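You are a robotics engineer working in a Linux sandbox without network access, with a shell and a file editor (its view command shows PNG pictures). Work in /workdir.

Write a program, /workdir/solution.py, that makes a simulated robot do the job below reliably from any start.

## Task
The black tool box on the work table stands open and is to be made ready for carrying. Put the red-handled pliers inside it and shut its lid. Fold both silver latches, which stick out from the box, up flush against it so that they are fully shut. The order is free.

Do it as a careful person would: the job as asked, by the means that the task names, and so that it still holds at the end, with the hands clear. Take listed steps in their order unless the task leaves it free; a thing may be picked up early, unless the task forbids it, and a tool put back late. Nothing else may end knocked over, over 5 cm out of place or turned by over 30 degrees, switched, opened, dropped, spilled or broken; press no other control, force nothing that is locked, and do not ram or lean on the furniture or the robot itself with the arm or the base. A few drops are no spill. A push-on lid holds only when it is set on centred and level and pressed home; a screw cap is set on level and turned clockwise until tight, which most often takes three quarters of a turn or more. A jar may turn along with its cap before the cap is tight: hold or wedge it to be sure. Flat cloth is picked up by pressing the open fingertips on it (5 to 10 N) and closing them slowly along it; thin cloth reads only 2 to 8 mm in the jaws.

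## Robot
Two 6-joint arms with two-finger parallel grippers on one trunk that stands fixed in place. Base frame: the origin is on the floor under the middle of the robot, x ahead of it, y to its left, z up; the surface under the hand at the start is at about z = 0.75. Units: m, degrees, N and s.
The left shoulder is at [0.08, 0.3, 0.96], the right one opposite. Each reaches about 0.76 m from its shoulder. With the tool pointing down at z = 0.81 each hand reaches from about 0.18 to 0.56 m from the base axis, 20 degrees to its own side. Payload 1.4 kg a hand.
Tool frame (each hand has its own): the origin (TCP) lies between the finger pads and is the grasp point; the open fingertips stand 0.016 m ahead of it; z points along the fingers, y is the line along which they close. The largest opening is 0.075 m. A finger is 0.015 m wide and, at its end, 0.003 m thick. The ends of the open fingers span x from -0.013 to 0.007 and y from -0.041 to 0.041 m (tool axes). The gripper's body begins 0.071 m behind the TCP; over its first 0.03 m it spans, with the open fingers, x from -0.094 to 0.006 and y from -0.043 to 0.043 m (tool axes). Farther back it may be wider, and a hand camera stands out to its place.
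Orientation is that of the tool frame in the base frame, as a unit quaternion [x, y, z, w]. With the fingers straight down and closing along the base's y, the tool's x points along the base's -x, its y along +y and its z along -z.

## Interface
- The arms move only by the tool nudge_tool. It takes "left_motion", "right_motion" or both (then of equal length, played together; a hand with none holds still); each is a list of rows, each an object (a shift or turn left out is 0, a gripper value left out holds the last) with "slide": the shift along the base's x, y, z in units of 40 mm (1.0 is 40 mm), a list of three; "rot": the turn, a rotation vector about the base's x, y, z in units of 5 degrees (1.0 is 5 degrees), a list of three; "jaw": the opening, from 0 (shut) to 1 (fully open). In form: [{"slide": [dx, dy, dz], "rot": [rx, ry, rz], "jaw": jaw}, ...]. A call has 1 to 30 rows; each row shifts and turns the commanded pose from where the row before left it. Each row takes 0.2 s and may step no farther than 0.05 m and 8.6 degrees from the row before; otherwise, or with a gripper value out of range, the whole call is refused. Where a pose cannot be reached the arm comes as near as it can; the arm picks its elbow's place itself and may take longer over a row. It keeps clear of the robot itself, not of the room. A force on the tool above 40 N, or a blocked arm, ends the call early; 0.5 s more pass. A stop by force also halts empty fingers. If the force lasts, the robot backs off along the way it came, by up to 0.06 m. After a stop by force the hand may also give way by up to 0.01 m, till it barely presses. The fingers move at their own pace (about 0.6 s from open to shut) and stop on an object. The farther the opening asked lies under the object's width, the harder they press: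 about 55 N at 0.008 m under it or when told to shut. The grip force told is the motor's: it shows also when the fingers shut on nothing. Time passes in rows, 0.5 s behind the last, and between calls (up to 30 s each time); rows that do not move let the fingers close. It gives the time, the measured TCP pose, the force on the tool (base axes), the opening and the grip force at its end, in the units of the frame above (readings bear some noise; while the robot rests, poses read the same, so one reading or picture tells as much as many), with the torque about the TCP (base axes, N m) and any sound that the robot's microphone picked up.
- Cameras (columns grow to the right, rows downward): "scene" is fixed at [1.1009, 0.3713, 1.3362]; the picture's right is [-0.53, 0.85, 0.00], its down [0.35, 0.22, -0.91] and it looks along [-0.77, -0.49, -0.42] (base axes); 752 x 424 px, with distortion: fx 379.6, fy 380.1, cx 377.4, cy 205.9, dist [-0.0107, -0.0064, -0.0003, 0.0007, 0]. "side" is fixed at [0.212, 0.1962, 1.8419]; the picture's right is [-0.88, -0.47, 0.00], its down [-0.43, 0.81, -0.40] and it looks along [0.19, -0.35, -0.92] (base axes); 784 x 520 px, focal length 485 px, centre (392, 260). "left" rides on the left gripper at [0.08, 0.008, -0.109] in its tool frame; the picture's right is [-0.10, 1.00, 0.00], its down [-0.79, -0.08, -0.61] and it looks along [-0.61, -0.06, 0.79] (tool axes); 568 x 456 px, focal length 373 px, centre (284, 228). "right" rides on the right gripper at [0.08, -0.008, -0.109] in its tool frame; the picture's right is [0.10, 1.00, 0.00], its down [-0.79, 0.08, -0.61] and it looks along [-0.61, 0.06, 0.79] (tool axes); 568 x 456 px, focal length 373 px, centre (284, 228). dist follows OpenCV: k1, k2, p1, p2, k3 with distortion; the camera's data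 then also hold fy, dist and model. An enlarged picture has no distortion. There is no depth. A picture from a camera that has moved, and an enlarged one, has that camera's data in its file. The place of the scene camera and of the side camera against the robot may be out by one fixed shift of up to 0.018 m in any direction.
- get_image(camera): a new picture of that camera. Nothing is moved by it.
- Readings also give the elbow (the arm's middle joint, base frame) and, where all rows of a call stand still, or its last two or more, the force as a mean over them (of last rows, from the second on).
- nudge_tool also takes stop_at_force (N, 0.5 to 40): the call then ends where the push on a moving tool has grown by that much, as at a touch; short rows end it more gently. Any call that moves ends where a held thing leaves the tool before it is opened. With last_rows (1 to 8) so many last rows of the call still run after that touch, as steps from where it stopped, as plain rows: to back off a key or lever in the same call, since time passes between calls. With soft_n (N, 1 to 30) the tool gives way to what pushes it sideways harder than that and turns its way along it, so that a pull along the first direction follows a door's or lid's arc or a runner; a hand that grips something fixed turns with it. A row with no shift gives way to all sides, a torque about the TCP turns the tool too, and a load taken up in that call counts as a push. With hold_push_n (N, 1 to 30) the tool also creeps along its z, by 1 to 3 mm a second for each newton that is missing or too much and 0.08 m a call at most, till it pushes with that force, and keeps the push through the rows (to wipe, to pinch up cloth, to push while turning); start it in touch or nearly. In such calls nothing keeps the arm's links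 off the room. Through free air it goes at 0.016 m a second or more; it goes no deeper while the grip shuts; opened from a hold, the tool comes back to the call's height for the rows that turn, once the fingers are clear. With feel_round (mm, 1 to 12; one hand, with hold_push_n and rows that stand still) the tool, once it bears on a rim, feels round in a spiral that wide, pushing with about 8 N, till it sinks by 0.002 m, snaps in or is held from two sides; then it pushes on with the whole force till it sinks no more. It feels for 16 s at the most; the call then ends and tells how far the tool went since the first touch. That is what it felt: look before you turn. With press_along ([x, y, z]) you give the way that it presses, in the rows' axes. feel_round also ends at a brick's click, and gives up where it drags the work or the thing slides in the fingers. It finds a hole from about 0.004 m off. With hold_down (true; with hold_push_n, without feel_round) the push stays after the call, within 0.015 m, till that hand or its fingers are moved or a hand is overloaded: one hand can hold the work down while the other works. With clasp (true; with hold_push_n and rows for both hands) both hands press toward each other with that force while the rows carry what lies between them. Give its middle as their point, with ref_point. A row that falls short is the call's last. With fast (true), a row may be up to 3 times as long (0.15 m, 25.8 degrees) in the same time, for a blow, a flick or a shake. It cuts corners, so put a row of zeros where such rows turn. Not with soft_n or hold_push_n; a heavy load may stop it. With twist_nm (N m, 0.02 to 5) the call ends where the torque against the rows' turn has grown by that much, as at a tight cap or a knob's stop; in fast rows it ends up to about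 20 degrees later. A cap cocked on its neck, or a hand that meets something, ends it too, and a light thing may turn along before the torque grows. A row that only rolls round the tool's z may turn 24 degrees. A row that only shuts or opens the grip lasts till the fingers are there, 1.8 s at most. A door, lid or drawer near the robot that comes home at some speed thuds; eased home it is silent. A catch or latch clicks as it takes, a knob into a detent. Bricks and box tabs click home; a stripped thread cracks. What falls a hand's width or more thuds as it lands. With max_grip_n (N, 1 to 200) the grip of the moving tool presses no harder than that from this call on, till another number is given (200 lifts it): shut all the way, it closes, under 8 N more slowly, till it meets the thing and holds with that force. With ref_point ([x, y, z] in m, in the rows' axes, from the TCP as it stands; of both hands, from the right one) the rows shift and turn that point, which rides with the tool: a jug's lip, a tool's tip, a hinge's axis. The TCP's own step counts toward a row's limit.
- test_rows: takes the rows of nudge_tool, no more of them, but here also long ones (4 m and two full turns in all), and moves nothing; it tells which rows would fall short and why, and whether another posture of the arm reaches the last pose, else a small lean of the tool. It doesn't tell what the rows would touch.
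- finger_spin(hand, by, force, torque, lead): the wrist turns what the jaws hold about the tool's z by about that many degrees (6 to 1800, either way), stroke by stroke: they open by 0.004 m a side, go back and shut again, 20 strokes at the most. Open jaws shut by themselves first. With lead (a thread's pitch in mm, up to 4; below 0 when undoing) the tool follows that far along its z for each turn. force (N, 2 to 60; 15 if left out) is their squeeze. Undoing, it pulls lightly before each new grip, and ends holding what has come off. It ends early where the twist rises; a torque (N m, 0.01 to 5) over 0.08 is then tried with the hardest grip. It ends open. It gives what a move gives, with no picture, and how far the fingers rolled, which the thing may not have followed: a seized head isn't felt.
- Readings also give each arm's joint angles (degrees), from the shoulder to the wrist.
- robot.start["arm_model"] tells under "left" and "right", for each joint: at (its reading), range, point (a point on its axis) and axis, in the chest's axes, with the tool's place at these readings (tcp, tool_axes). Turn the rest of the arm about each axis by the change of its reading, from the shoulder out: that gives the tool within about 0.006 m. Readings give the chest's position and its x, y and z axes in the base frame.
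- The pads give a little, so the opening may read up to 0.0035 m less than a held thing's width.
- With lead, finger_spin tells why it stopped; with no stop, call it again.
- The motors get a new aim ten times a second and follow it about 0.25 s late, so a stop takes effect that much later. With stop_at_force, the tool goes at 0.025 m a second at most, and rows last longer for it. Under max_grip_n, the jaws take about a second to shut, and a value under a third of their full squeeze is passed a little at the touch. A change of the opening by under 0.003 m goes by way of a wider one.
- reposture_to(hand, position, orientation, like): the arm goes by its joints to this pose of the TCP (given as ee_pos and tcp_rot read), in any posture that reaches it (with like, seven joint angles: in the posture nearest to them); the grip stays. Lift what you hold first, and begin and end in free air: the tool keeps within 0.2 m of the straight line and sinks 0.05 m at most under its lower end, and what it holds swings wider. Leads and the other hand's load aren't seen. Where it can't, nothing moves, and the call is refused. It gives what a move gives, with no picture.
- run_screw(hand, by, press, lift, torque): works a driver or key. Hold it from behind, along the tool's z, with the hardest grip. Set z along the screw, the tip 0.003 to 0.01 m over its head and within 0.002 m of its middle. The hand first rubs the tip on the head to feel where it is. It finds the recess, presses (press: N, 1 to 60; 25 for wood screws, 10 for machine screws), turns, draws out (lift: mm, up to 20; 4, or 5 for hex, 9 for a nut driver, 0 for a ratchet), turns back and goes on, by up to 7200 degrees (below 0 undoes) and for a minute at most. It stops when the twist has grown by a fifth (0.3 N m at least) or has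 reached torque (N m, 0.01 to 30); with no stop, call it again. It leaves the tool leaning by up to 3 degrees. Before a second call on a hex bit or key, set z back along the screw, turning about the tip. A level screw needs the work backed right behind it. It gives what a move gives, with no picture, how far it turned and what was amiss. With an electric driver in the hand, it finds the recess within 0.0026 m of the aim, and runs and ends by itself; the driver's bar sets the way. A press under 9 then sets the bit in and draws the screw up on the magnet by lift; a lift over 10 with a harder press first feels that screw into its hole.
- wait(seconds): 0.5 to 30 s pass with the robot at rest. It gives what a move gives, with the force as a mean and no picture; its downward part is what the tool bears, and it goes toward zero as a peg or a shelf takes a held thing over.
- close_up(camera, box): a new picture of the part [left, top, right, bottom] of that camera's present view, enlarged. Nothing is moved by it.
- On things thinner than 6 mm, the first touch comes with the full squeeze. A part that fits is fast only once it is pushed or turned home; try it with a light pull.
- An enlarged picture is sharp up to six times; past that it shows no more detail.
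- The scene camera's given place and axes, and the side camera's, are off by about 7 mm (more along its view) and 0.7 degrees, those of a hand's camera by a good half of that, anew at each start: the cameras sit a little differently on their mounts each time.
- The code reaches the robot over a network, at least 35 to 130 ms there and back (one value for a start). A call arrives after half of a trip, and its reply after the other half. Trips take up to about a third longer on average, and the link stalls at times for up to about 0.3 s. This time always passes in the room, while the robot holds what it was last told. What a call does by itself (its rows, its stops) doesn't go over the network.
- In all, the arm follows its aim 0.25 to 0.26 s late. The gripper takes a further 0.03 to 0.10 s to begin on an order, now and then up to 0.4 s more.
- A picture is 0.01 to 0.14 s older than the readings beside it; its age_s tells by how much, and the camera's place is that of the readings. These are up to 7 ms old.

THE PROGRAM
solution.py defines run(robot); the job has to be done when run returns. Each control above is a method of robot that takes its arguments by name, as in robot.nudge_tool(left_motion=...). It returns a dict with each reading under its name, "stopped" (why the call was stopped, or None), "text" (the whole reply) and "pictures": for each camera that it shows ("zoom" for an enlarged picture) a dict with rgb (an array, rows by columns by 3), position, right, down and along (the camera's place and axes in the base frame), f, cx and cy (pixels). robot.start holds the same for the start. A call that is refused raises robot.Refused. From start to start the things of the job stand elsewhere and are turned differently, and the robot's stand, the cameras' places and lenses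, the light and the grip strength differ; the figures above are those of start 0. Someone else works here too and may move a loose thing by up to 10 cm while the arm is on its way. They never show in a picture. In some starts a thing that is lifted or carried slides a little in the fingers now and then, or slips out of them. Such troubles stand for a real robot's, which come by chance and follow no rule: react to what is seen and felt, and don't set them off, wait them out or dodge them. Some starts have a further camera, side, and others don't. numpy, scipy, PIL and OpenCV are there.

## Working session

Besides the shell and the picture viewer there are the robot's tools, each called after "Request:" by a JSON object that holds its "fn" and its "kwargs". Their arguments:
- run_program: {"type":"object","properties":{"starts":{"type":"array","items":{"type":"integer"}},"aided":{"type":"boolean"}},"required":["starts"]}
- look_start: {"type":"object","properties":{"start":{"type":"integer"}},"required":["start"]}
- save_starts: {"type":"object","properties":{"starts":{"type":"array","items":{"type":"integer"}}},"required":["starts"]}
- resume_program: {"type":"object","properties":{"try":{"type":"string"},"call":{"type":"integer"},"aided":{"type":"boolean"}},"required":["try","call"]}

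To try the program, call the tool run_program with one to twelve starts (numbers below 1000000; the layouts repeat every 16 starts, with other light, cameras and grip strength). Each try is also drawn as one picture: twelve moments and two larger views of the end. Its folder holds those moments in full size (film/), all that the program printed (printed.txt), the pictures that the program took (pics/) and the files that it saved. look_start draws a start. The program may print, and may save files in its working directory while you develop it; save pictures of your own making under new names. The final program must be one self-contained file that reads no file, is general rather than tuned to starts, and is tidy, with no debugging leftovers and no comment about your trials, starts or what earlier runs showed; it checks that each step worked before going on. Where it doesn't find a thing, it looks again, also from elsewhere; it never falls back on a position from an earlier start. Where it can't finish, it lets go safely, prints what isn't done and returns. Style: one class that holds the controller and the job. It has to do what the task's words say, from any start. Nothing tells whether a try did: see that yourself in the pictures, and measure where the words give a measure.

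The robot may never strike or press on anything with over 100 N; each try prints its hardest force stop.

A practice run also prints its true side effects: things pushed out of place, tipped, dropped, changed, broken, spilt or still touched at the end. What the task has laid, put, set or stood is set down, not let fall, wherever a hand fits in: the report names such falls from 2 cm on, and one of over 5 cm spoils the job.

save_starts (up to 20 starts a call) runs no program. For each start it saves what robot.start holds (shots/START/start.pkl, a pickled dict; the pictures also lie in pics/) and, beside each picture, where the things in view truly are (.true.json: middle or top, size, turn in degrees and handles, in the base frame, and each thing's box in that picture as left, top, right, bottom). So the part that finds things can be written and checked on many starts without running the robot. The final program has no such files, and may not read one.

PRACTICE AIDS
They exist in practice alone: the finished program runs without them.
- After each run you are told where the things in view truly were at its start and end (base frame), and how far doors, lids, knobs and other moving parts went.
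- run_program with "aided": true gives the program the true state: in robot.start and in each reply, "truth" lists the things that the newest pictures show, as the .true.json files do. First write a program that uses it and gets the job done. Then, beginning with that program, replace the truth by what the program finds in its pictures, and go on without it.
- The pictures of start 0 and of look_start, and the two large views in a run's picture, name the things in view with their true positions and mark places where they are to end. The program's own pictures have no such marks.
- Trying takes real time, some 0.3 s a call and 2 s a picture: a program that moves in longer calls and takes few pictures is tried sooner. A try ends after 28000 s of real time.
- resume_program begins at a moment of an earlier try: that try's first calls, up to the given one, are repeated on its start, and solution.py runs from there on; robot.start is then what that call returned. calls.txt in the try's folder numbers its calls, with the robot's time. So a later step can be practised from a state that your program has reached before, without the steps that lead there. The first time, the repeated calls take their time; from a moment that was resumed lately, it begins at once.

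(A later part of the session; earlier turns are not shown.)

```bash
cd /workdir && sed -n 420,820p main.py
```

```text
            rotation = np.degrees(to_vector(goal @ inv(self.aim[side]))[3:])
            count = int(max(norm(slide) / pace, norm(rotation) / min(7.0, 400 * pace))) + 1
            rows += [{"slide": (slide / count / 0.04).tolist(), "rot": (rotation / count / 5).tolist(),
                      "jaw": float(self.jaw[side] / OPEN)}] * count
            self.aim[side] = goal
        for first in range(0, len(rows), 30):
            self.play(side, rows[first:first + 30], final=first + 30 >= len(rows))

    def play(self, side, rows, final=True, **options):
        """Sends one call. If it is stopped, the commanded pose starts anew from about where the tool is.

        An outstretched arm that merely hangs below the end of its move is reported as blocked; that is no mishap.
        """
        try:
            self.reading = self.robot.nudge_tool(**{side + "_motion": rows}, **options)
            trouble = self.reading["stopped"] or ("out of reach" in self.reading["text"] and "a pose is out of reach")
        except self.robot.Refused as refusal:
            trouble = f"a move was refused ({refusal})"
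        if trouble:
            sagging = (final and "blocked" in trouble and f"row {len(rows)} " in trouble
                       and self.read_pose(side)[Z, 3] < self.aim[side][Z, 3]
                       and norm(self.reading[side + "_force"]) < BUMP)
            self.aim[side] = self.read_pose(side)
            self.adrift.add(side)
            if not sagging:
                self.trim[side] = np.zeros(3)
                raise RuntimeError(f"{side} hand: {trouble}")

    def restate_aim(self, side):
        """Commands the aim outright, in free air, so that the next rows count from a known pose."""
        position, orientation = self.aim[side][:3, 3], Rotation.from_matrix(self.aim[side][:3, :3]).as_quat()
        try:
            self.reading = self.robot.reposture_to(hand=side, position=position.tolist(),
                                                   orientation=orientation.tolist(),
                                                   like=self.reading[side + "_joint angles"])
        except self.robot.Refused:
            return
        if self.reading["stopped"]:
            self.aim[side] = self.read_pose(side)
        else:
            self.adrift.remove(side)

    def grip(self, side, opening, force=200):
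        """Opens or shuts the fingers and returns the width that they reach."""
        self.jaw[side] = opening
        self.play(side, [{"jaw": float(opening / OPEN)}] * 4, max_grip_n=force)
        return self.reading[side + "_grip_width"]

    def release(self, side):
        self.grip(side, min(OPEN, self.reading[side + "_grip_width"] + 0.018))

    def miss(self, side, pose):
        """From the tool to where it should be."""
        return pose[:3, 3] - self.tool(side)[:3, 3]

    def settle(self, side, pose, within=0.002, most=0.02):
        """Offsets the commands till the soft arm has come to the pose; the offset stays."""
        for _ in range(4):
            miss = self.miss(side, pose)
            if norm(miss) < within:
                return
            self.trim[side] = self.trim[side] + 0.8 * miss
            self.trim[side] *= min(1.0, most / norm(self.trim[side]))
            self.move(side, pose, pace=0.01)

    def sink(self, side, pose):
        """Goes down to the pose in short steps; False if the hand comes to bear on something first."""
        way = self.miss(side, pose)
        for rest in np.linspace(1, 0, int(norm(way) / 0.014) + 2)[1:]:
            self.move(side, shift(*(-rest * way)) @ pose, pace=0.015)
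            if self.reading[side + "_force"][Z] > BUMP:
                return False
        return True

    def touch_down(self, side, pose, depth, give):
        """Lowers the command from the pose, by depth at most, till the tool bears hard or stays behind by give."""
        lowest, moving = self.tool(side)[Z, 3], 0.0
        for sunk in np.arange(0.004, depth, 0.004):
            if self.reading[side + "_force"][Z] > BUMP:
                return
            self.move(side, shift(z=-sunk) @ pose, pace=0.01)
            if self.tool(side)[Z, 3] < lowest - 0.0015:
                lowest, moving = self.tool(side)[Z, 3], sunk
            elif sunk - moving > give:
                return

    def travel(self, side, pose, jaw=None, pace=0.04):
        """Goes through free air, above the things on the table, by way of other postures if need be."""
        jaw = self.jaw[side] if jaw is None else jaw
        ends, widest = np.array([self.joints(side), self.inverse(side, pose)[0]]), max(jaw, self.jaw[side])

        def clearances(joints):
            return np.stack([self.clearance(side, joints, widest, self.solids(floor=floor), load=self.load[side])
                             for floor in (0.0, CLUTTER)], -1)

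        end_gaps, thirds = clearances(ends), np.linspace(*ends, 4)
        for spread, count in ((0, 1), (8, 40), (16, 80), (30, 160), (45, 320), (25, 640)):
            corners = np.tile(thirds, (count, 1, 1))
            scatter = self.rng.normal(size=(count, 1, 6)) + 0.5 * self.rng.normal(size=(count, 2, 6))
            corners[:, 1:3] += np.radians(spread) * scatter * (0.7, 1, 1, 1, 0.7, 0.7)
            corners = corners[(self.joint_room(side, corners[:, 1:3]) > (5 if spread else 0)).all(1)]
            routes = np.concatenate([np.linspace(corners[:, k], corners[:, k + 1], 9, axis=1)[:, 1:]
                                     for k in range(3)], 1)
            away = norm(routes[:, :, None, :4] - ends[:, :4], axis=-1, keepdims=True)
            needed = np.minimum((end_gaps + 0.04 * away).min(2), 0.035) - 0.004
            gaps = clearances(routes)
            cost = norm(np.diff(corners, axis=1), axis=-1).sum(1) + 100 * np.maximum(0.05 - gaps, 0).mean((1, 2))
            cost[(gaps < needed).any((1, 2))] = np.inf
            if np.isfinite(cost).any():
                best = corners[np.argmin(cost)]
                steps = [np.linspace(a, b, int(abs(b - a).max() / np.radians(5)) + 2)[1:]
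                         for a, b in zip(best, best[1:])]
                self.trim[side] = np.zeros(3)
                self.move(side, self.forward(side, np.vstack(steps)), jaw, pace)
                if side in self.adrift and self.load[side] is None:
                    self.restate_aim(side)
                return
        raise RuntimeError(f"{side} hand: no clear way through the air")

    @property
    def free_hands(self):
        return [side for side in SIDES if side not in self.drawn]

    def rest_pose(self, side):
        """Close to the shoulder and off to the hand's own side."""
        heading = 35 if side == "left" else -35
        return shift(*self.shoulder[side]) @ turn(Z, heading) @ shift(0.27, 0, 0.05) @ leaning(0, 15)

    def park(self, side):
        if side in self.free_hands and norm(self.miss(side, self.rest_pose(side))) > 0.02:
            self.travel(side, self.rest_pose(side))

    def back_off(self, side):
        """Draws the hand out of a tight place in short straight moves."""
        self.trim[side] = np.zeros(3)
        ways = np.array(grid(*[(-1, 0, 1)] * 3))[..., 0].T
        for _ in range(6):
            tool, joints = self.tool(side), self.joints(side)
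            free = self.clearance(side, joints, self.jaw[side], self.solids(floor=CLUTTER), load=self.load[side])
            if free > 0.015:
                return
            steps = np.vstack([ways[ways.any(1) & (ways[:, Z] >= 0)], -tool[:3, Z]])
            steps = steps / norm(steps, axis=1)[:, None]
            reach = steps[:, None] * np.linspace(0.01, 0.04, 4)[:, None]
            paths = shift(*np.moveaxis(reach, -1, 0)) @ tool
            joints, room = self.inverse(side, paths)
            gaps = self.clearance(side, joints, self.jaw[side], self.solids(), load=self.load[side])
            merit = np.minimum(gaps, 0.03).mean(1) + 0.006 * (steps[:, Z] - steps @ tool[:3, Z]) - (room.min(1) < 1)
            self.move(side, paths[np.argmax(merit)], pace=0.012)

    def search(self, build, bounds, sides=SIDES, jaw=OPEN, touch=(), angles=None, load=None, least=0.004):
        """Breeds the tool path with the most joint room and clearance for its cost: (merit, side, path) or None.

        build turns columns of values within bounds into paths and their costs.
        touch (as a list) and angles may differ from one pose of the paths to the next.
        The other arm is taken to be parked; one that holds the lid, from the third pose on.
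        """
        low, high = np.transpose(bounds)
        plans = []
        for side in sides:
            values = self.rng.uniform(low, high, (15000, len(low)))
            parents, merits = values[:0], np.zeros(0)
            for generation in range(16):
                paths, cost = build(*values.T[..., None])
                joints, room = self.inverse(side, paths)
                outward = np.degrees(joints[..., 0].mean(1)) * (1 if side == "left" else -1)
                room = np.min([room.min(1), 60 - outward, 55 - np.degrees(abs(np.diff(joints, axis=1)).max((1, 2)))], 0)
                merit = np.minimum(room, 14) / 14 - 0.3 * np.maximum(5 - room, 0) - cost[:, 0] + 1.5
                if generation:
                    kept = np.flatnonzero(merit > merits[-1])[:200]
                elif room.max() > -10:
                    kept = np.argsort(-np.minimum(room, 6), kind="stable")[:1200]
                else:
                    break
                gap = np.min([self.clearance(side, joints[kept, k], jaw,
                                             self.solids(None if angles is None else angles[k]),
                                             touch[k] if isinstance(touch, list) else touch, load,
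                                             parked=k > 1 or other(side) in self.free_hands)
                              for k in range(paths.shape[1])], 0)
                merit[kept] -= 75 * np.maximum(0.02 - gap, 0) + 200 * np.maximum(least + 0.002 - gap, 0)
                plans += [(merit[i], side, paths[i]) for i in kept[(room[kept] > 4) & (gap > least)]]
                parents, merits = np.vstack([parents, values[kept]]), np.r_[merits, merit[kept]]
                fittest = np.argsort(-merits)[:20]
                parents, merits = parents[fittest], merits[fittest]
                a, b, c = self.rng.choice(parents, (3, 800))
                scatter = 0.1 * 0.75**generation * (high - low) * self.rng.normal(size=a.shape)
                values = np.clip(a + self.rng.uniform(0, 0.8, (len(a), 1)) * (b - c) + scatter, low, high)
        return best_of(plans)

    # ------------------------------------------------------------------ pictures

    @staticmethod
    def given_pose(picture):
        pose = shift(*picture["position"])
        axes = np.transpose([picture["right"], picture["down"], picture["along"]])
        pose[:3, :3] = Rotation.from_matrix(axes).as_matrix()
        return pose

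    def take_picture(self, camera):
        picture = dict(self.robot.get_image(camera=camera)["pictures"][camera])
        picture.update(name=camera, given=self.given_pose(picture))
        if camera in SIDES:
            picture["joints"] = self.read_joints(camera)
        picture["light"] = cv2.GaussianBlur(np.log(picture["rgb"].astype(np.float32).mean(2) + 12), (0, 0), 0.7)
        return picture

    def camera_pose(self, picture, state=None):
        """The camera's true pose."""
        state, name, pose = self.state if state is None else state, picture["name"], picture["given"]
        if name in SIDES:
            joints, mount = picture["joints"], self.lens_mounts[name]
            bend = inv(self.forward(name, joints)) @ self.forward(name, joints + state[ROWS[name + " arm"]])
            pose = shift(*self.shoulder_error(name, state)) @ pose @ inv(mount) @ bend @ mount
        return pose @ to_pose(state[ROWS[name]])

    @staticmethod
    def project(picture, points):
        """The pixels (column, row) of points in the camera's frame, and which of them lie in the picture."""
        depth = np.maximum(points[..., Z], 1e-3)
        x, y = np.clip(points[..., X] / depth, -1.6, 1.6), np.clip(points[..., Y] / depth, -1.6, 1.6)
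        if "dist" in picture:
            k1, k2, p1, p2, k3 = picture["dist"]
            r = x * x + y * y
            gain = 1 + r * (k1 + r * (k2 + r * k3))
            x, y = x * gain + 2 * p1 * x * y + p2 * (r + 2 * x * x), y * gain + p1 * (r + 2 * y * y) + 2 * p2 * x * y
        u, v = picture["f"] * x + picture["cx"] - 0.5, picture.get("fy", picture["f"]) * y + picture["cy"] - 0.5
        height, width = picture["rgb"].shape[:2]
        return np.stack([u, v], -1), (depth > 0.03) & (u > 3) & (u < width - 4) & (v > 3) & (v < height - 4)

    @staticmethod
    def unblocked(points, eye, solids=((), (), ()), balls=None):
        """Which points (n, 3) can be seen from the eye, past the solids and the balls."""
        free = np.ones(len(points), bool)
        for frame, half, name in zip(*solids):
            if name == "table":
                continue
            start = (points - frame[:3, 3]) @ frame[:3, :3]
            way = (eye - frame[:3, 3]) @ frame[:3, :3] - start + 1e-12
            a, b = (0.0003 - half - start) / way, (half - 0.0003 - start) / way
            enter, leave = np.minimum(a, b).max(1), np.maximum(a, b).min(1)
            free &= (leave < np.maximum(enter, 0.004 / norm(way, axis=1))) | (enter > 1)
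        if balls is not None:
            centres, radii = balls[0] - eye, balls[1] + 0.004
            far = norm(centres, axis=1) > radii + 0.02
            centres, radii = centres[far], radii[far]
            distance = norm(points - eye, axis=1)[:, None]
            along = np.clip((points - eye) @ centres.T / distance, 0, distance)
            nearest = (centres**2).sum(1) - 2 * along * ((points - eye) @ centres.T / distance) + along**2
            free &= (nearest > radii**2).all(1)
        return free

    def robot_balls(self):
        centres, radii = zip(*(self.arm_balls(side) for side in SIDES))
        return np.vstack(centres), np.concatenate(radii)

    def viewpoint(self, side, points, groups, near=None, bearing=None):
        """A tool pose from which the hand's camera sees most of the points, from many of their groups.

        It is sought around the joint angles near, else all over the space in front of the arm.
        With a bearing, the camera is to be close to the points and on that side of them.
        """
        if near is None:
            inward = -1 if side == "left" else 1
            joints = np.radians(self.rng.uniform((-45, -25, 45, 20, -35, -70), (45, 45, 125, 85, 35, 70), (1500, 6)))
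            joints[:, 0] += np.radians(15) * inward
            effort = 0.03 * norm(joints - self.joints(side), axis=1)
        else:
            joints = near + np.radians(self.rng.normal(size=(1500, 6)) * self.rng.uniform(3, 25, (1500, 1)))
            effort = 0.35 * norm(joints - near, axis=1)
        lens, mount = self.lenses[side], self.lens_mounts[side]
        cameras = self.forward(side, joints) @ mount
        fingers = FINGER_BALLS + (0, self.jaw[side] / 2, 0, 0)
        hand = np.vstack([fingers, fingers * (1, -1, 1, 1), HAND_BALLS])
        hand = place(inv(mount), hand[:, :3]), hand[:, 3]
        local = place(inv(cameras), points)
        framed = self.project(lens, local * (1.1, 1.1, 1))[1] & (norm(local, axis=-1) < 0.65)
        if bearing is not None:
            rays = cameras[:, :3, 3] - points.mean(0)
            effort += 0.8 * (1 - rays @ bearing / norm(rays, axis=1) / norm(bearing)) + 0.5 * norm(rays, axis=1)
        promise = framed.mean(1) * (self.joint_room(side, joints) > 6)
        order = np.argsort(effort - promise)[:400]
        order = order[promise[order] > 0]
        gaps = self.clearance(side, joints[order], OPEN, self.solids(floor=CLUTTER), load=self.load[side])
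        order, solids, merits = order[gaps > 0.04], self.solids(), []
        for i in order[:120]:
            seen = framed[i] & self.unblocked(points, cameras[i, :3, 3], solids)
            seen &= self.unblocked(local[i], np.zeros(3), balls=hand)
            merits.append(np.sqrt(np.bincount(groups, seen)).sum())
        if not merits or max(merits) == 0:
            raise RuntimeError(f"{side} hand: no place to look from")
        return self.forward(side, joints[order[np.argmax(np.array(merits) / max(merits) - effort[order[:120]])]])

    # ------------------------------------------------------------------ finding the box

    @staticmethod
    def edge_maps(picture, reach):
        """For each of 12 directions, how surely a straight edge runs that way within reach pixels."""
        if ("edges", reach) not in picture:
            down, right = np.gradient(cv2.GaussianBlur(picture["light"], (0, 0), 0.8))
            maps = []
            for angle in np.arange(12) * np.pi / 12:
                cos, sin = np.cos(angle), np.sin(angle)
                a, b = np.meshgrid(np.arange(-7, 8), np.arange(-7, 8))
                line = np.exp(-((a * cos + b * sin) / 6) ** 2 - ((b * cos - a * sin) / 0.8) ** 2).astype(np.float32)
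                across = abs(cv2.filter2D(np.float32(down * cos - right * sin), -1, line / line.sum()))
                along = cv2.filter2D(np.float32(abs(right * cos + down * sin)), -1, line / line.sum())
                edge = np.clip(across / 0.02, 0, 1) * np.clip(1.5 - 3 * along / (across + 1e-4), 0, 1)
                edge = cv2.dilate(edge, np.ones((reach, reach), np.uint8))
                maps.append(cv2.GaussianBlur(edge, (0, 0), 0.4 * reach + 0.4))
            picture["edges", reach] = np.array(maps)
        return picture["edges", reach]

    def edge_support(self, picture, views, points, steps, reach):
        """How well edges of the picture follow the model's, for poses of the box in the camera's frame."""
        maps = self.edge_maps(picture, reach)
        pixels, framed = self.project(picture, place(views, points))
        way = self.project(picture, place(views, points + steps))[0] - pixels
        direction = np.rint(np.arctan2(way[..., 1], way[..., 0]) * 12 / np.pi).astype(int) % 12
        u, v = np.moveaxis(np.rint(pixels * framed[..., None]).astype(int), -1, 0)
        weight = np.minimum(norm(way, axis=-1), 8) * framed
        return ((maps[direction, v, u] - 0.3) * weight).sum(-1)

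    def edges_in_sight(self, picture, view, angles):
        """Which edge points the camera should see, with the box at that pose in its frame."""
        camera, points = self.camera_pose(picture), self.edges(angles)[0]
        solids = self.solids(angles, camera @ view)
        framed = self.project(picture, place(view, points))[1]
        return framed & self.unblocked(place(camera @ view, points), camera[:3, 3], solids, self.robot_balls())

    def fit_box(self, picture, view, angles):
        """Fits the box's pose in the camera's frame and its parts' angles to the nearest edges."""
        along = np.arange(-4.0, 5.0)
        damping = np.diag([4e4] * 3 + [1e3] * 3 + [1e2 if 0 < angles[LID] < WIDE_OPEN[LID] else 1e12] + [1e2] * 2)
        for radius in (6, 5, 4, 3, 2, 2):
            seen = self.edges_in_sight(picture, view, angles)
            points, steps = (values[seen] for values in self.edges(angles))
            pixels = self.project(picture, place(view, points))[0]
            tangent = self.project(picture, place(view, points + steps))[0] - pixels
            length = norm(tangent, axis=1) + 1e-9
            tangent /= length[:, None]
            normal = tangent[:, ::-1] * (1, -1)
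            across = np.arange(-radius - 1, radius + 1.1, 0.5)
            probes = (pixels[:, None, None] + across[:, None, None] * normal[:, None, None]
                      + along[:, None] * tangent[:, None, None])
            rows_and_columns = [probes[..., 1], probes[..., 0]]
            profile = map_coordinates(picture["light"], rows_and_columns, order=1, mode="nearest").mean(2)
            slope = abs(profile[:, 2:] - profile[:, :-2])
            peak = slope[:, 1:-1] * (slope[:, 1:-1] >= np.maximum(slope[:, 2:], slope[:, :-2]))
            strength, across = np.clip(peak / 0.07, 0, 1) * (peak > 0.018), across[2:-2]
            nearest = np.argmax(strength * np.exp(-(across / radius) ** 2), 1)
            targets = pixels + across[nearest, None] * normal
            strength, length = strength[np.arange(len(nearest)), nearest], np.minimum(length, 8)

            def misfit(change):
                swung = self.edges(angles + np.r_[0, np.degrees(change[6:])])[0][seen]
                return ((self.project(picture, place(view @ to_pose(change[:6]), swung))[0] - targets) * normal).sum(1)

            change = np.zeros(9)
            error = misfit(change)
            slopes = np.transpose([misfit(step) - error for step in 1e-5 * np.eye(9)]) / 1e-5
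            for _ in range(3):
                weight = strength * length / 8 / (1 + ((error + slopes @ change) / (0.3 * radius + 0.3)) ** 2)
                information = slopes.T @ (slopes * weight[:, None])
                change = -np.linalg.solve(information + damping, slopes.T @ (weight * error))
            view = view @ to_pose(change[:6])
            angles = np.clip(angles + np.r_[0, np.degrees(change[6:])], 0, WIDE_OPEN)
        fitting = (abs(error + slopes @ change) < 1.2) * np.minimum(2 * strength, 1) * length
        fitted, expected = (np.bincount(self.edge_part[seen], values, 4) for values in (fitting, length))
        return {"view": view, "angles": angles, "information": information[:6, :6], "fitted": fitted,
                "expected": expected, "support": fitted.sum() - 0.5 * expected.sum()}

    def guesses_nearby(self, picture, angles):
        """The likeliest poses of the box in the camera's frame, within the estimate's uncertainty."""
        view, slopes = self.predict(picture, self.state)
        spread = slopes @ self.covariance @ slopes.T + np.diag([0.002] * 3 + [0.003] * 3) ** 2
        seen = self.edges_in_sight(picture, view, angles)
        points, steps = (values[seen] for values in self.edges(angles))
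        changes = np.zeros((1, 6))
        for scale, reach, kept in ((1.3, 9, 30), (0.5, 7, 12), (0.2, 3, 3)):
            scatter = scale * self.rng.multivariate_normal(np.zeros(6), spread, 2400)
            changes = np.vstack([changes, scatter + np.resize(changes, scatter.shape)])
            support = self.edge_support(picture, view @ to_pose(changes), points, steps, reach)
            changes = changes[np.argsort(-support)[:kept]]
        return [view, *(view @ to_pose(changes))]

    def guesses_anywhere(self, picture, angles):
        """The likeliest poses of the box in the camera's frame, from all over the table."""
        poses = grid(np.arange(0.3, 0.82, 0.016), np.arange(-0.55, 0.55, 0.016), np.arange(-110, 111, 5))
        x, y, yaw = (column[:, 0] for column in poses)
        views = inv(self.camera_pose(picture)) @ shift(x, y, self.state[0, Z]) @ turn(Z, yaw)
        middles = np.array([(a, b, 0.02) for a in (-0.05, 0.05) for b in (-0.15, -0.05, 0.05, 0.15)])
        middles = np.vstack([middles, place(self.part_pose(LID, angles[LID]), middles + (0, 0, RIM + 0.01))])
        pixels, framed = self.project(picture, place(views, middles))
        u, v = np.moveaxis(np.rint(pixels * framed[..., None]).astype(int), -1, 0)
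        dark = picture["light"] < np.log(110)
        plausible = np.flatnonzero(((dark[v, u] & framed).sum(1) >= 0.75 * framed.sum(1)) & (framed.mean(1) > 0.4))
        points, steps = self.edges(angles)
        support = np.zeros(len(plausible))
        for first in range(0, len(plausible), 3000):
            batch = plausible[first:first + 3000]
            support[first:first + 3000] = self.edge_support(picture, views[batch], points[::7], steps[::7], 9)
```

```bash
cd /workdir && sed -n 820,1240p main.py
```

```text
            support[first:first + 3000] = self.edge_support(picture, views[batch], points[::7], steps[::7], 9)
        chosen = []
        for i in plausible[np.argsort(-support)[:1500]]:
            apart = (np.hypot(x[i] - x[j], y[i] - y[j]) > 0.03 or abs(yaw[i] - yaw[j]) > 8 for j in chosen)
            if len(chosen) < 40 and all(apart):
                chosen.append(i)
        guesses = []
        for view in views[chosen]:
            seen = self.edges_in_sight(picture, view, angles)
            for scale, reach in ((1.0, 7), (0.4, 3)):
                near = view @ to_pose(scale * self.rng.normal(size=(300, 6)) * (0.01, 0.01, 0.008, 0.025, 0.025, 0.04))
                support = self.edge_support(picture, near, points[seen][::2], steps[seen][::2], reach)
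                view = near[np.argmax(support)]
            guesses.append((support.max(), view))
        return [view for _, view in sorted(guesses, key=lambda guess: -guess[0])[:5]]

    def first_covariance(self):
        """The state's uncertainty at the outset, where an arm's joint errors turn the tool but hardly shift it."""
        box = np.r_[1.0, 1.0, 0.015, np.radians([2.0, 2.0, 180.0])]
        hand_camera = np.r_[0.002, 0.002, 0.003, np.radians([0.4] * 3)]
        fixed_camera = np.r_[0.01, 0.01, 0.013, np.radians([0.6] * 3)]
        causes = np.diag(np.ravel([box, JOINT_ERRORS, JOINT_ERRORS, hand_camera, hand_camera,
                                   fixed_camera, fixed_camera, np.full(6, 0.005)]))
        for k, side in enumerate(SIDES):
            joints, arm, shoulder = self.read_joints(side), 6 * ROWS[side + " arm"], 6 * ROWS["shoulders"] + 3 * k
            shifts = (self.forward(side, joints + np.diag(JOINT_ERRORS)) - self.forward(side, joints))[:, :3, 3]
            causes[shoulder:shoulder + 3, arm:arm + 6] = -shifts.T
        return causes @ causes.T

    def predict(self, picture, state):
        """The box's pose in the camera's frame, and how it changes with the state."""
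        def view(values):
            return inv(self.camera_pose(picture, values)) @ self.box_from(values[0])

        expected = view(state)
        changes = 1e-5 * np.eye(state.size).reshape(-1, *state.shape)
        return expected, np.transpose([to_vector(inv(expected) @ view(state + change)) for change in changes]) / 1e-5

    def loosen(self, row, spread):
        """Adds uncertainty to six values of the state."""
        index = 6 * ROWS[row] + np.arange(6)
        self.covariance[index, index] += np.square(spread)

    def box_may_have_slid(self, distance):
        self.loosen("box", (distance, distance, 0, 0, 0, 5 * distance))

    def fuse(self, picture, fit, limit=np.inf):
        """Takes a fit into the estimate by an iterated Kalman step; False if it is too far off for that."""
        noise = inv(fit["information"] / 6 + np.eye(6)) + np.diag([0.001] * 3 + [0.002] * 3) ** 2
        state = self.state
        for _ in range(3):
            view, slopes = self.predict(picture, state)
            surprise = to_vector(inv(view) @ fit["view"]) + slopes @ (state - self.state).ravel()
            spread = slopes @ self.covariance @ slopes.T + noise
            gain = self.covariance @ slopes.T @ inv(spread)
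            state = self.state + (gain @ surprise).reshape(state.shape)
        if surprise @ np.linalg.solve(spread, surprise) > limit:
            return False
        self.state, self.covariance = state, self.covariance - gain @ spread @ gain.T
        return True

    def observe(self, picture, anywhere=False, lids=()):
        """Fits the box to a picture and, if it fits well, brings the estimate up to date.

        lids are other angles to which the lid may have gone. A hand's camera that shows the box far from
        where it should be is believed only when a further look bears it out.
        """
        name = picture["name"]
        if name in SIDES:
            way = norm(picture["joints"] - self.last_look[name])
            self.loosen(name + " arm", np.radians(np.full(6, 0.1 + 0.2 * np.sqrt(way))))
            self.last_look[name] = picture["joints"]
        guesses = self.guesses_anywhere if anywhere else self.guesses_nearby
        fits = [self.fit_box(picture, view, angles)
                for angles in self.lid_stages(list({self.angles[LID], *lids})) for view in guesses(picture, angles)]
        fit = max(fits, key=lambda fit: fit["support"], default=None)
        needed = 0.72 if anywhere else 0.6
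        if not fit or fit["expected"].sum() < 500 or fit["fitted"].sum() < needed * fit["expected"].sum():
            return None
        if anywhere:
            box = self.camera_pose(picture) @ fit["view"]
            self.state[0, [0, 1, 5]] = box[X, 3], box[Y, 3], np.arctan2(box[Y, X], box[X, X])
            self.box_may_have_slid(0.1)
        if not self.fuse(picture, fit, limit=30):
            if name in SIDES:
                self.loosen(name + " arm", JOINT_ERRORS / 2)
                return None
            self.box_may_have_slid(0.05)
            self.fuse(picture, fit)
        self.box_found = True
        if lids or fit["fitted"][LID] > max(150, 0.6 * fit["expected"][LID]):
            self.angles[LID] = round(fit["angles"][LID], 1)
        return fit

    def scan_angles(self, part, pictures):
        """The angle at which the edges of the lid or a latch meet most edges of the pictures."""
        candidates = np.arange(0, WIDE_OPEN[part] + 1, 2.5)
        support = np.zeros(len(candidates))
        for picture in pictures:
            view = inv(self.camera_pose(picture)) @ self.box
            for i, angle in enumerate(candidates):
                angles = np.where(np.arange(4) == part, angle, self.angles)
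                seen = self.edges_in_sight(picture, view, angles) & (self.edge_part == part)
                points, steps = (values[seen] for values in self.edges(angles))
                support[i] += self.edge_support(picture, view, points, steps, 5 if part == LID else 3)
        return candidates[np.argmax(support)]

    def measure_lid(self, pictures):
        """The lid's angle, by fits of the whole box: shut or wide open, unless an angle between fits clearly better."""
        angles, merits, ends = [], [], np.array([0.0, WIDE_OPEN[LID]])
        for stage in self.lid_stages([self.angles[LID], *ends, self.scan_angles(LID, pictures)]):
            fits = [self.fit_box(picture, inv(self.camera_pose(picture)) @ self.box, stage) for picture in pictures]
            angle = max(fits, key=lambda fit: fit["fitted"][LID])["angles"][LID]
            near = ends[abs(ends - angle) < 2.5]
            angles.append(near[0] if near.size else angle)
            merits.append(sum(fit["support"] - (0 if near.size else 0.04) * fit["expected"].sum() for fit in fits))
        return angles[np.argmax(merits)]

    def find_box(self, lid_moved=False):
        """Looks for the box with the fixed cameras, and with the hands' if these do not show it."""
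        pictures = [self.take_picture(camera) for camera in self.fixed_cameras]
        lids = (0.0, WIDE_OPEN[LID], self.scan_angles(LID, pictures)) if lid_moved else ()
        if not (self.box_found and any([self.observe(picture, lids=lids) for picture in pictures])):
            lids = (0.0, WIDE_OPEN[LID]) if self.box_found else ()
            first = next((picture for picture in pictures if self.observe(picture, True, lids)), None)
            if first is None:
                self.scout_for_box(lids)
            for picture in pictures:
                if picture is not first:
                    self.observe(picture)
        if lid_moved:
            self.angles[LID] = self.measure_lid(pictures)

    def scout_for_box(self, lids):
        """Looks over the table with the hands' cameras."""
        for heading in (0, -25, 25):
            for side in self.free_hands:
                inward = (heading - 30) * (1 if side == "left" else -1)
                self.travel(side, shift(*self.shoulder[side]) @ turn(Z, inward) @ shift(0.24, 0, 0.13) @ leaning(0, 25))
                found = self.observe(self.take_picture(side), True, lids)
                self.park(side)
                if found:
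                    return
        raise RuntimeError("the tool box was not found")

    def sight_box(self, side, before=None):
        """Looks at the box with a hand's camera, if possible from a posture like that of the pose before."""
        for attempt in range(4):
            near = self.inverse(side, before)[0] if before is not None and attempt < 2 else None
            self.travel(side, self.viewpoint(side, place(self.box, self.edges(self.angles)[0]), self.edge_number, near))
            picture = self.take_picture(side)
            if self.observe(picture, lids=() if attempt < 2 else (0.0, WIDE_OPEN[LID])):
                return picture
            self.box_may_have_slid(0.005)
            self.find_box()
        raise RuntimeError(f"the {side} hand's camera does not find the box")

    # ------------------------------------------------------------------ finding the pliers

    @staticmethod
    def half_pattern(x, y):
        """Weights over the plane of the pliers' left half: for red on its handle, for steel, and for neither around."""
        def beside(line):
            along, across = np.transpose(line)
            offset = y - np.interp(x, along, across)
            return np.hypot(x - np.clip(x, along[0], along[-1]), offset), offset * x < 0

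        off_handle, (off_steel, outside) = beside(HANDLE)[0], beside(STEEL)
        red = 1.0 * (off_handle < 0.006) - 0.55 * ((off_handle > 0.009) & (off_handle < 0.019))
        around_steel = (off_steel > 0.008) & (off_steel < 0.016) & outside & (abs(x) > 0.014)
        steel = 0.6 * (off_steel < 0.004) - 0.55 * around_steel
        return np.float32(red), np.float32(steel)

    def pattern_points(self, step):
        """Points (x, y) of the left half's pattern, and the weights for red and for steel of them and their twins."""
        x, y = np.meshgrid(np.arange(-0.146, 0.054, step), np.arange(-0.03, 0.042, step))
        weights = np.array(self.half_pattern(x, y))
        used = weights.any(0)
        return np.c_[x[used], y[used]], np.tile(weights[:, used], 2)

    def plane_view(self, picture, plane, x, y):
        """Redness, brightness and visibility of points (x, y) on a plane."""
        camera = self.camera_pose(picture)
        points = place(plane, np.stack([x.ravel(), y.ravel(), 0 * x.ravel()], 1)).reshape(*x.shape, 3)
        pixels, framed = self.project(picture, place(inv(camera), points))
        coarse = points[::3, ::3]
        free = self.unblocked(coarse.reshape(-1, 3), camera[:3, 3], self.solids(), self.robot_balls())
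        free = np.kron(free.reshape(coarse.shape[:2]), np.ones((3, 3), bool))[:x.shape[0], :x.shape[1]]
        rgb = cv2.remap(np.float32(picture["rgb"]), np.float32(pixels), None, cv2.INTER_LINEAR)
        return np.float32([*tints(rgb), free]) * framed

    def match_pliers(self, picture, plane, half):
        """The best matches for the pliers on a plane, within half (x, y) of its origin."""
        cell = 0.003 if max(half) > 0.2 else 0.002
        x, y = np.meshgrid(*(np.arange(-h - 0.14, h + 0.14, cell) for h in half))
        maps = self.plane_view(picture, plane, x, y)
        a, b = np.meshgrid(*[np.arange(-round(0.146 / cell), round(0.146 / cell) + 1) * cell] * 2)
        left, right = np.zeros((2, 60) + x.shape, np.float32)
        for step, heading in enumerate(np.radians(np.arange(0, 360, 6))):
            along, across = a * np.cos(heading) + b * np.sin(heading), b * np.cos(heading) - a * np.sin(heading)
            for responses, sign in ((left, 1), (right, -1)):
                for image, weights in zip(maps, self.half_pattern(along, sign * across)):
                    responses[step] += cv2.filter2D(image, -1, weights, borderType=cv2.BORDER_CONSTANT)
        best = np.max([(np.roll(left, spread, 0) + right).max(0) for spread in range(7)], 0)
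        matches = []
        for _ in range(3):
            i = np.unravel_index(np.argmax(best), best.shape)
            best[np.hypot(x - x[i], y - y[i]) < 0.05] = -np.inf
            totals = [np.roll(left[:, i[0], i[1]], spread) + right[:, i[0], i[1]] for spread in range(7)]
            spread, step = np.unravel_index(np.argmax(totals), (7, 60))
            guess = 1000 * x[i], 1000 * y[i], 6 * step - 3 * spread, 6 * spread
            matches.append(moved(self.refine_match(maps, (x[0, 0], y[0, 0]), cell, guess), plane))
        return matches

    def refine_match(self, maps, corner, cell, guess):
        """Refines a guess (x and y in mm, heading, spread) on the maps of a plane, and scores it; 1 is a full match."""
        half, weights = self.pattern_points(0.0015)
        soft = [cv2.GaussianBlur(image, (0, 0), 0.0016 / cell) for image in maps[:2]]

        def pliers(values):
            return Pliers(shift(values[0] / 1000, values[1] / 1000) @ turn(Z, values[2]), np.clip(values[3], 0, 40))

        def sample(images, values):
            cells = (outline(pliers(values), half)[:, :2] - corner) / cell
            return np.array([map_coordinates(image, cells.T[::-1], order=1) for image in images])

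        best = minimize(lambda values: -(sample(soft, values) * weights).sum(), guess, method="Nelder-Mead",
                        options={"initial_simplex": guess + 3 * np.eye(5, 4), "xatol": 0.2, "fatol": 1}).x
        red, bright, free = sample(maps, best)
        shown, whole = (np.maximum(red, free) * np.maximum(weights, 0)).sum(), np.maximum(weights, 0).sum()
        score = (red @ weights[0] + bright @ weights[1]) / max(shown, 0.4 * whole)
        return pliers(best)._replace(score=score, shown=shown / whole)

    def fit_pliers(self, looks, centre):
        """The pliers, however they lie around the centre (x, y), that match best in looks (picture, camera's pose).

        Many guesses are bred, each with a handle through a spot that is red from all sides.
        The score is that in the third best picture.
        """
        half, weights = self.pattern_points(0.004)
        maps = [cv2.GaussianBlur(np.dstack(tints(picture["rgb"])), (0, 0),
                                 0.002 * picture["f"] / norm(camera[:3, 3] - (*centre, self.table)))
                for picture, camera in looks]

        def pliers(handle, spread):
            return Pliers(handle @ shift(*np.negative(HANDLE[2])) @ turn(Z, spread / 2), spread)

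        def sample(points):
            for (picture, camera), image in zip(looks, maps):
                pixels, framed = self.project(picture, place(inv(camera), points))
                u, v = np.moveaxis(np.rint(pixels * framed[..., None]).astype(int), -1, 0)
                yield image[v, u] * framed[..., None]

        def scores(guess):
            points = outline(guess, half)
            sums = [(colours * weights.T).sum((-1, -2)) for colours in sample(points)]
            return sums / np.maximum(weights, 0).sum() - 20 * np.maximum(self.table - points[..., Z].min(-1), 0)

        spots = self.rng.uniform((-0.16, -0.16, 0), 0.16, (400000, 3)) + (*centre, self.table)
        spots = spots[np.argsort(-sum(colours[:, 0] for colours in sample(spots)))[:300]]
        handles, spreads = to_pose(np.c_[spots, self.rng.normal(0, 2, spots.shape)]), np.zeros(len(spots))
        for scale in 0.87 ** np.arange(24):
            changes = scale * self.rng.normal(size=(24, len(spreads), 7)) * (0.02, 0.008, 0.008, 1.5, 0.7, 0.7, 15)
            changes[1:] *= self.rng.random(changes[1:].shape) < 0.5
            changes[0] = 0
            handles = handles @ to_pose(changes[..., :6].reshape(-1, 6)).reshape(len(changes), -1, 4, 4)
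            spreads = np.clip(spreads + changes[..., 6], 0, 40)
            totals = scores(pliers(handles, spreads)).sum(0)
            kept = np.argsort(-totals.max(0))[:int(0.75 * totals.shape[1]) + 2]
            handles, spreads = (values[totals.argmax(0)[kept], kept] for values in (handles, spreads))
        best = pliers(handles[0], spreads[0])
        return Pliers(best.pose @ turn(X, 180 * (best.pose[Z, Z] < 0)), best.spread, np.sort(scores(best))[-3], 1.0)

    def spot_pliers(self, picture, near=None, raised=0.0):
        """The best match for the pliers on the table or in the box, anywhere or near where they were."""
        if near and self.aloft(near):
            return self.match_pliers(picture, near.pose, (0.03, 0.03))[0]
        centre, half = ((0.42, 0.0), (0.3, 0.55)) if near is None else (middle(near)[:2], (0.11, 0.11))
        matches = self.match_pliers(picture, shift(*centre, self.table + PLIERS_MIDDLE + raised), half)
        if near is None or any(map(self.in_box, [near, *matches])):
            inside = self.match_pliers(picture, self.box @ shift(z=PLIERS_MIDDLE), (0.01, 0.1))
            matches = [match for match in matches if not self.in_box(match)] + inside
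        heading = np.zeros(3) if near is None else near.pose[:3, X]
        return max(matches, key=lambda match: match.score * np.sqrt(match.shown) + 0.06 * match.pose[:3, X] @ heading)

    def in_box(self, pliers):
        """Whether the pliers lie between the box's walls and below its rim."""
        return bool((abs(place(inv(self.box), outline(pliers))) < (DEPTH + 0.01, LENGTH + 0.01, RIM)).all())

    def aloft(self, pliers):
        """Whether the pliers are anywhere but flat on the table or on the box's floor."""
        return outline(pliers)[:, Z].max() > self.table + 0.04

    def laid_flat(self, pliers):
        """The pliers as they would lie on the table right under where they are."""
        heading = np.degrees(np.arctan2(pliers.pose[Y, X], pliers.pose[X, X]))
        pose = shift(*middle(pliers)[:2], self.table + PLIERS_MIDDLE) @ turn(Z, heading) @ shift(-PLIERS_BALANCE)
        return pliers._replace(pose=pose)

    def inspect_pliers(self, side, pliers, before=None):
        """Looks from close by for the pliers that are thought to be there; returns them or None."""
        x, y = grid(np.linspace(-0.14, 0.06, 9), (-0.04, -0.02, 0.02, 0.04))
        for _ in range(0 if self.aloft(pliers) else 3):
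            near = None if before is None else self.inverse(side, before)[0]
            points = place(pliers.pose, np.hstack([x, y, 0 * x]))
            self.travel(side, self.viewpoint(side, points, np.arange(len(x)), near, bearing=(0, 0, 1)))
            picture = self.take_picture(side)
            self.observe(picture)
            seen = self.spot_pliers(picture, pliers)
            if not likely(seen):
                break
            if sure(seen) or seen.score > 0.68 and seen.shown > 0.4 and norm(middle(seen) - middle(pliers)) < 0.02:
                return seen
            pliers, before = seen, None
        return self.triangulate_pliers(side, middle(pliers)[:2])

    def triangulate_pliers(self, side, centre):
        """Looks from several sides for pliers that may lean on something or lie on top of it; returns them or None."""
        points = np.hstack(grid(*[(-0.08, -0.03, 0.03, 0.08)] * 2, (0.02, 0.1))) + (*centre, self.table)
        x, y = (centre - self.shoulder[side][:2]) / norm(centre - self.shoulder[side][:2])
        looks = []
        for bearing in ((-y, x, 1.2), (y, -x, 1.2), (-x, -y, 1.2)):
            self.travel(side, self.viewpoint(side, points, np.arange(len(points)), bearing=bearing))
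            for picture in map(self.take_picture, [side] if looks else [side, *self.fixed_cameras]):
                self.observe(picture)
                looks.append((picture, inv(self.box) @ self.camera_pose(picture)))
        pliers = self.fit_pliers([(picture, self.box @ camera) for picture, camera in looks], centre)
        if pliers.score < 0.44:
            return None
        return pliers if self.aloft(pliers) else self.laid_flat(pliers)

    def survey(self):
        """Yields pictures of the table and the box's floor: first the fixed cameras', then the hands'."""
        for side in SIDES:
            self.park(side)
        for camera in self.fixed_cameras:
            yield self.take_picture(camera)
        x, y = grid(np.arange(0.12, 0.7, 0.035), np.arange(-0.55, 0.56, 0.035))
        points = np.hstack([x, y, 0 * x + self.table + 0.02])
        distance = {side: norm((points - self.shoulder[side])[:, :2], axis=1) for side in SIDES}
        unseen = np.ones(len(points), bool)
        for _ in range(10):
            wanted = {side: unseen & (distance[side] < np.minimum(0.55, distance[other(side)] + 0.1)) for side in SIDES}
            side = max(reversed(SIDES), key=lambda side: wanted[side].sum())
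            if wanted[side].sum() < 6:
                return
            self.park(other(side))
            self.travel(side, self.viewpoint(side, points[wanted[side]], np.arange(wanted[side].sum())))
            picture = self.take_picture(side)
            self.observe(picture)
            eye = self.camera_pose(picture)
            framed = self.project(picture, place(inv(eye), points) * (1.1, 1.1, 1))[1]
            unseen &= ~(framed & self.unblocked(points, eye[:3, 3], self.solids(), self.robot_balls()))
            yield picture

    def distance_to(self, side, pliers):
        """From a shoulder to the pliers, seen from above."""
        return norm((middle(pliers) - self.shoulder[side])[:2])

    def find_pliers(self):
        """Finds the pliers, where they were last or else anywhere, and makes sure of them from close by."""
        def guesses():
            if self.pliers:
                yield self.pliers
            yield from (match for match in map(self.spot_pliers, self.survey()) if likely(match))

        for guess in guesses():
            side, stowed = min(SIDES, key=lambda side: self.distance_to(side, guess)), self.in_box(guess)
            if stowed or self.distance_to(side, guess) < 0.65:
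                self.park(other(side))
                self.pliers = self.inspect_pliers(side, guess) or (guess if stowed and sure(guess) else None)
                if self.pliers:
                    return
        raise RuntimeError("the pliers were not found")

    # ------------------------------------------------------------------ putting the pliers in

    @staticmethod
    def hold(pitch, lean=0.0, jaw=OPEN):
        """The tool over a point of the pliers, facing their jaws, with its fingertips level with their underside."""
        lift = 0.01 * abs(np.sin(np.radians(pitch))) + jaw / 2 * abs(np.sin(np.radians(lean))) - PLIERS_MIDDLE
        return shift(z=lift) @ leaning(0, pitch, lean) @ FINGERTIP

    def plan_hold(self, side, jaw, places, half=0, ease=None):
        """The best way down to a place along the pliers, or along one half of them: (merit, side, path, jaw) or None.

        A hold to carry them by (with ease) is more upright than one to slide them by.
        """
        def build(along, pitch, lean, skew, flip, slant_x, slant_y):
            heights = np.array([0.13, 0.09, 0.05, 0.012, 0])
            paths = (self.pliers.pose @ turn(Z, -half * self.pliers.spread / 2) @ shift(along, half * HANDLE[1][Y])
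                     @ turn(Z, 180 * (flip > 0) + skew)
                     @ shift(slant_x * heights * (heights > 0.02), slant_y * np.maximum(heights - 0.03, 0), heights)
                     @ (leaning(0, pitch, lean) if self.aloft(self.pliers) else self.hold(pitch, lean, jaw)))
            cost = 0.012 * abs(pitch) + 0.05 * (abs(lean) + abs(skew)) + 0.5 * np.hypot(slant_x, slant_y) + abs(half)
            if ease:
                cost += 0.07 * abs(lean) + 40 * abs(along - PLIERS_BALANCE) - np.interp(pitch, PITCHES, ease)
            return paths, cost

        limits = np.array((PITCHES[-1], 8, 0, 1, 0.8, 0.6) if ease else (50, 25, 20, 1, 1, 1))
        plan = self.search(build, [places, *zip(-limits, limits)], (side,), jaw, ("table",))
        return plan and (*plan, jaw)

    def plan_grasp(self, sides):
        """The best way to take both handles: (merit, side, path, jaw) or None."""
        places = [along for along in np.arange(-0.075, -0.046, 0.002) if breadth(self.pliers, along - 0.01) < 0.062]
        if not places:
            return None
        for side in set(sides) - set(self.ease):
            loads = [Pliers(inv(shift(PLIERS_BALANCE) @ self.hold(pitch))) for pitch in PITCHES]
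            self.ease[side] = [(self.plan_setting_down(side, load) or [-10])[0] for load in loads]
        return best_of(self.plan_hold(side, OPEN, (places[0], places[-1]), ease=self.ease[side]) for side in sides)

    def plan_tugging(self, sides):
        """The best way to pinch the neck or the jaws, which shuts the pliers, or else one handle."""
        holds = [(min(OPEN, breadth(self.pliers, -0.026) + 0.022), (-0.026, -0.016), 0),
                 (min(OPEN, breadth(self.pliers, 0.026) + 0.022), (0.014, 0.026), 0),
                 (PINCH, (-0.115, -0.07), 1), (PINCH, (-0.115, -0.07), -1)]
        return best_of(self.plan_hold(side, *hold) for side in sides for hold in holds)

    def plan_lifting(self, side, load):
```

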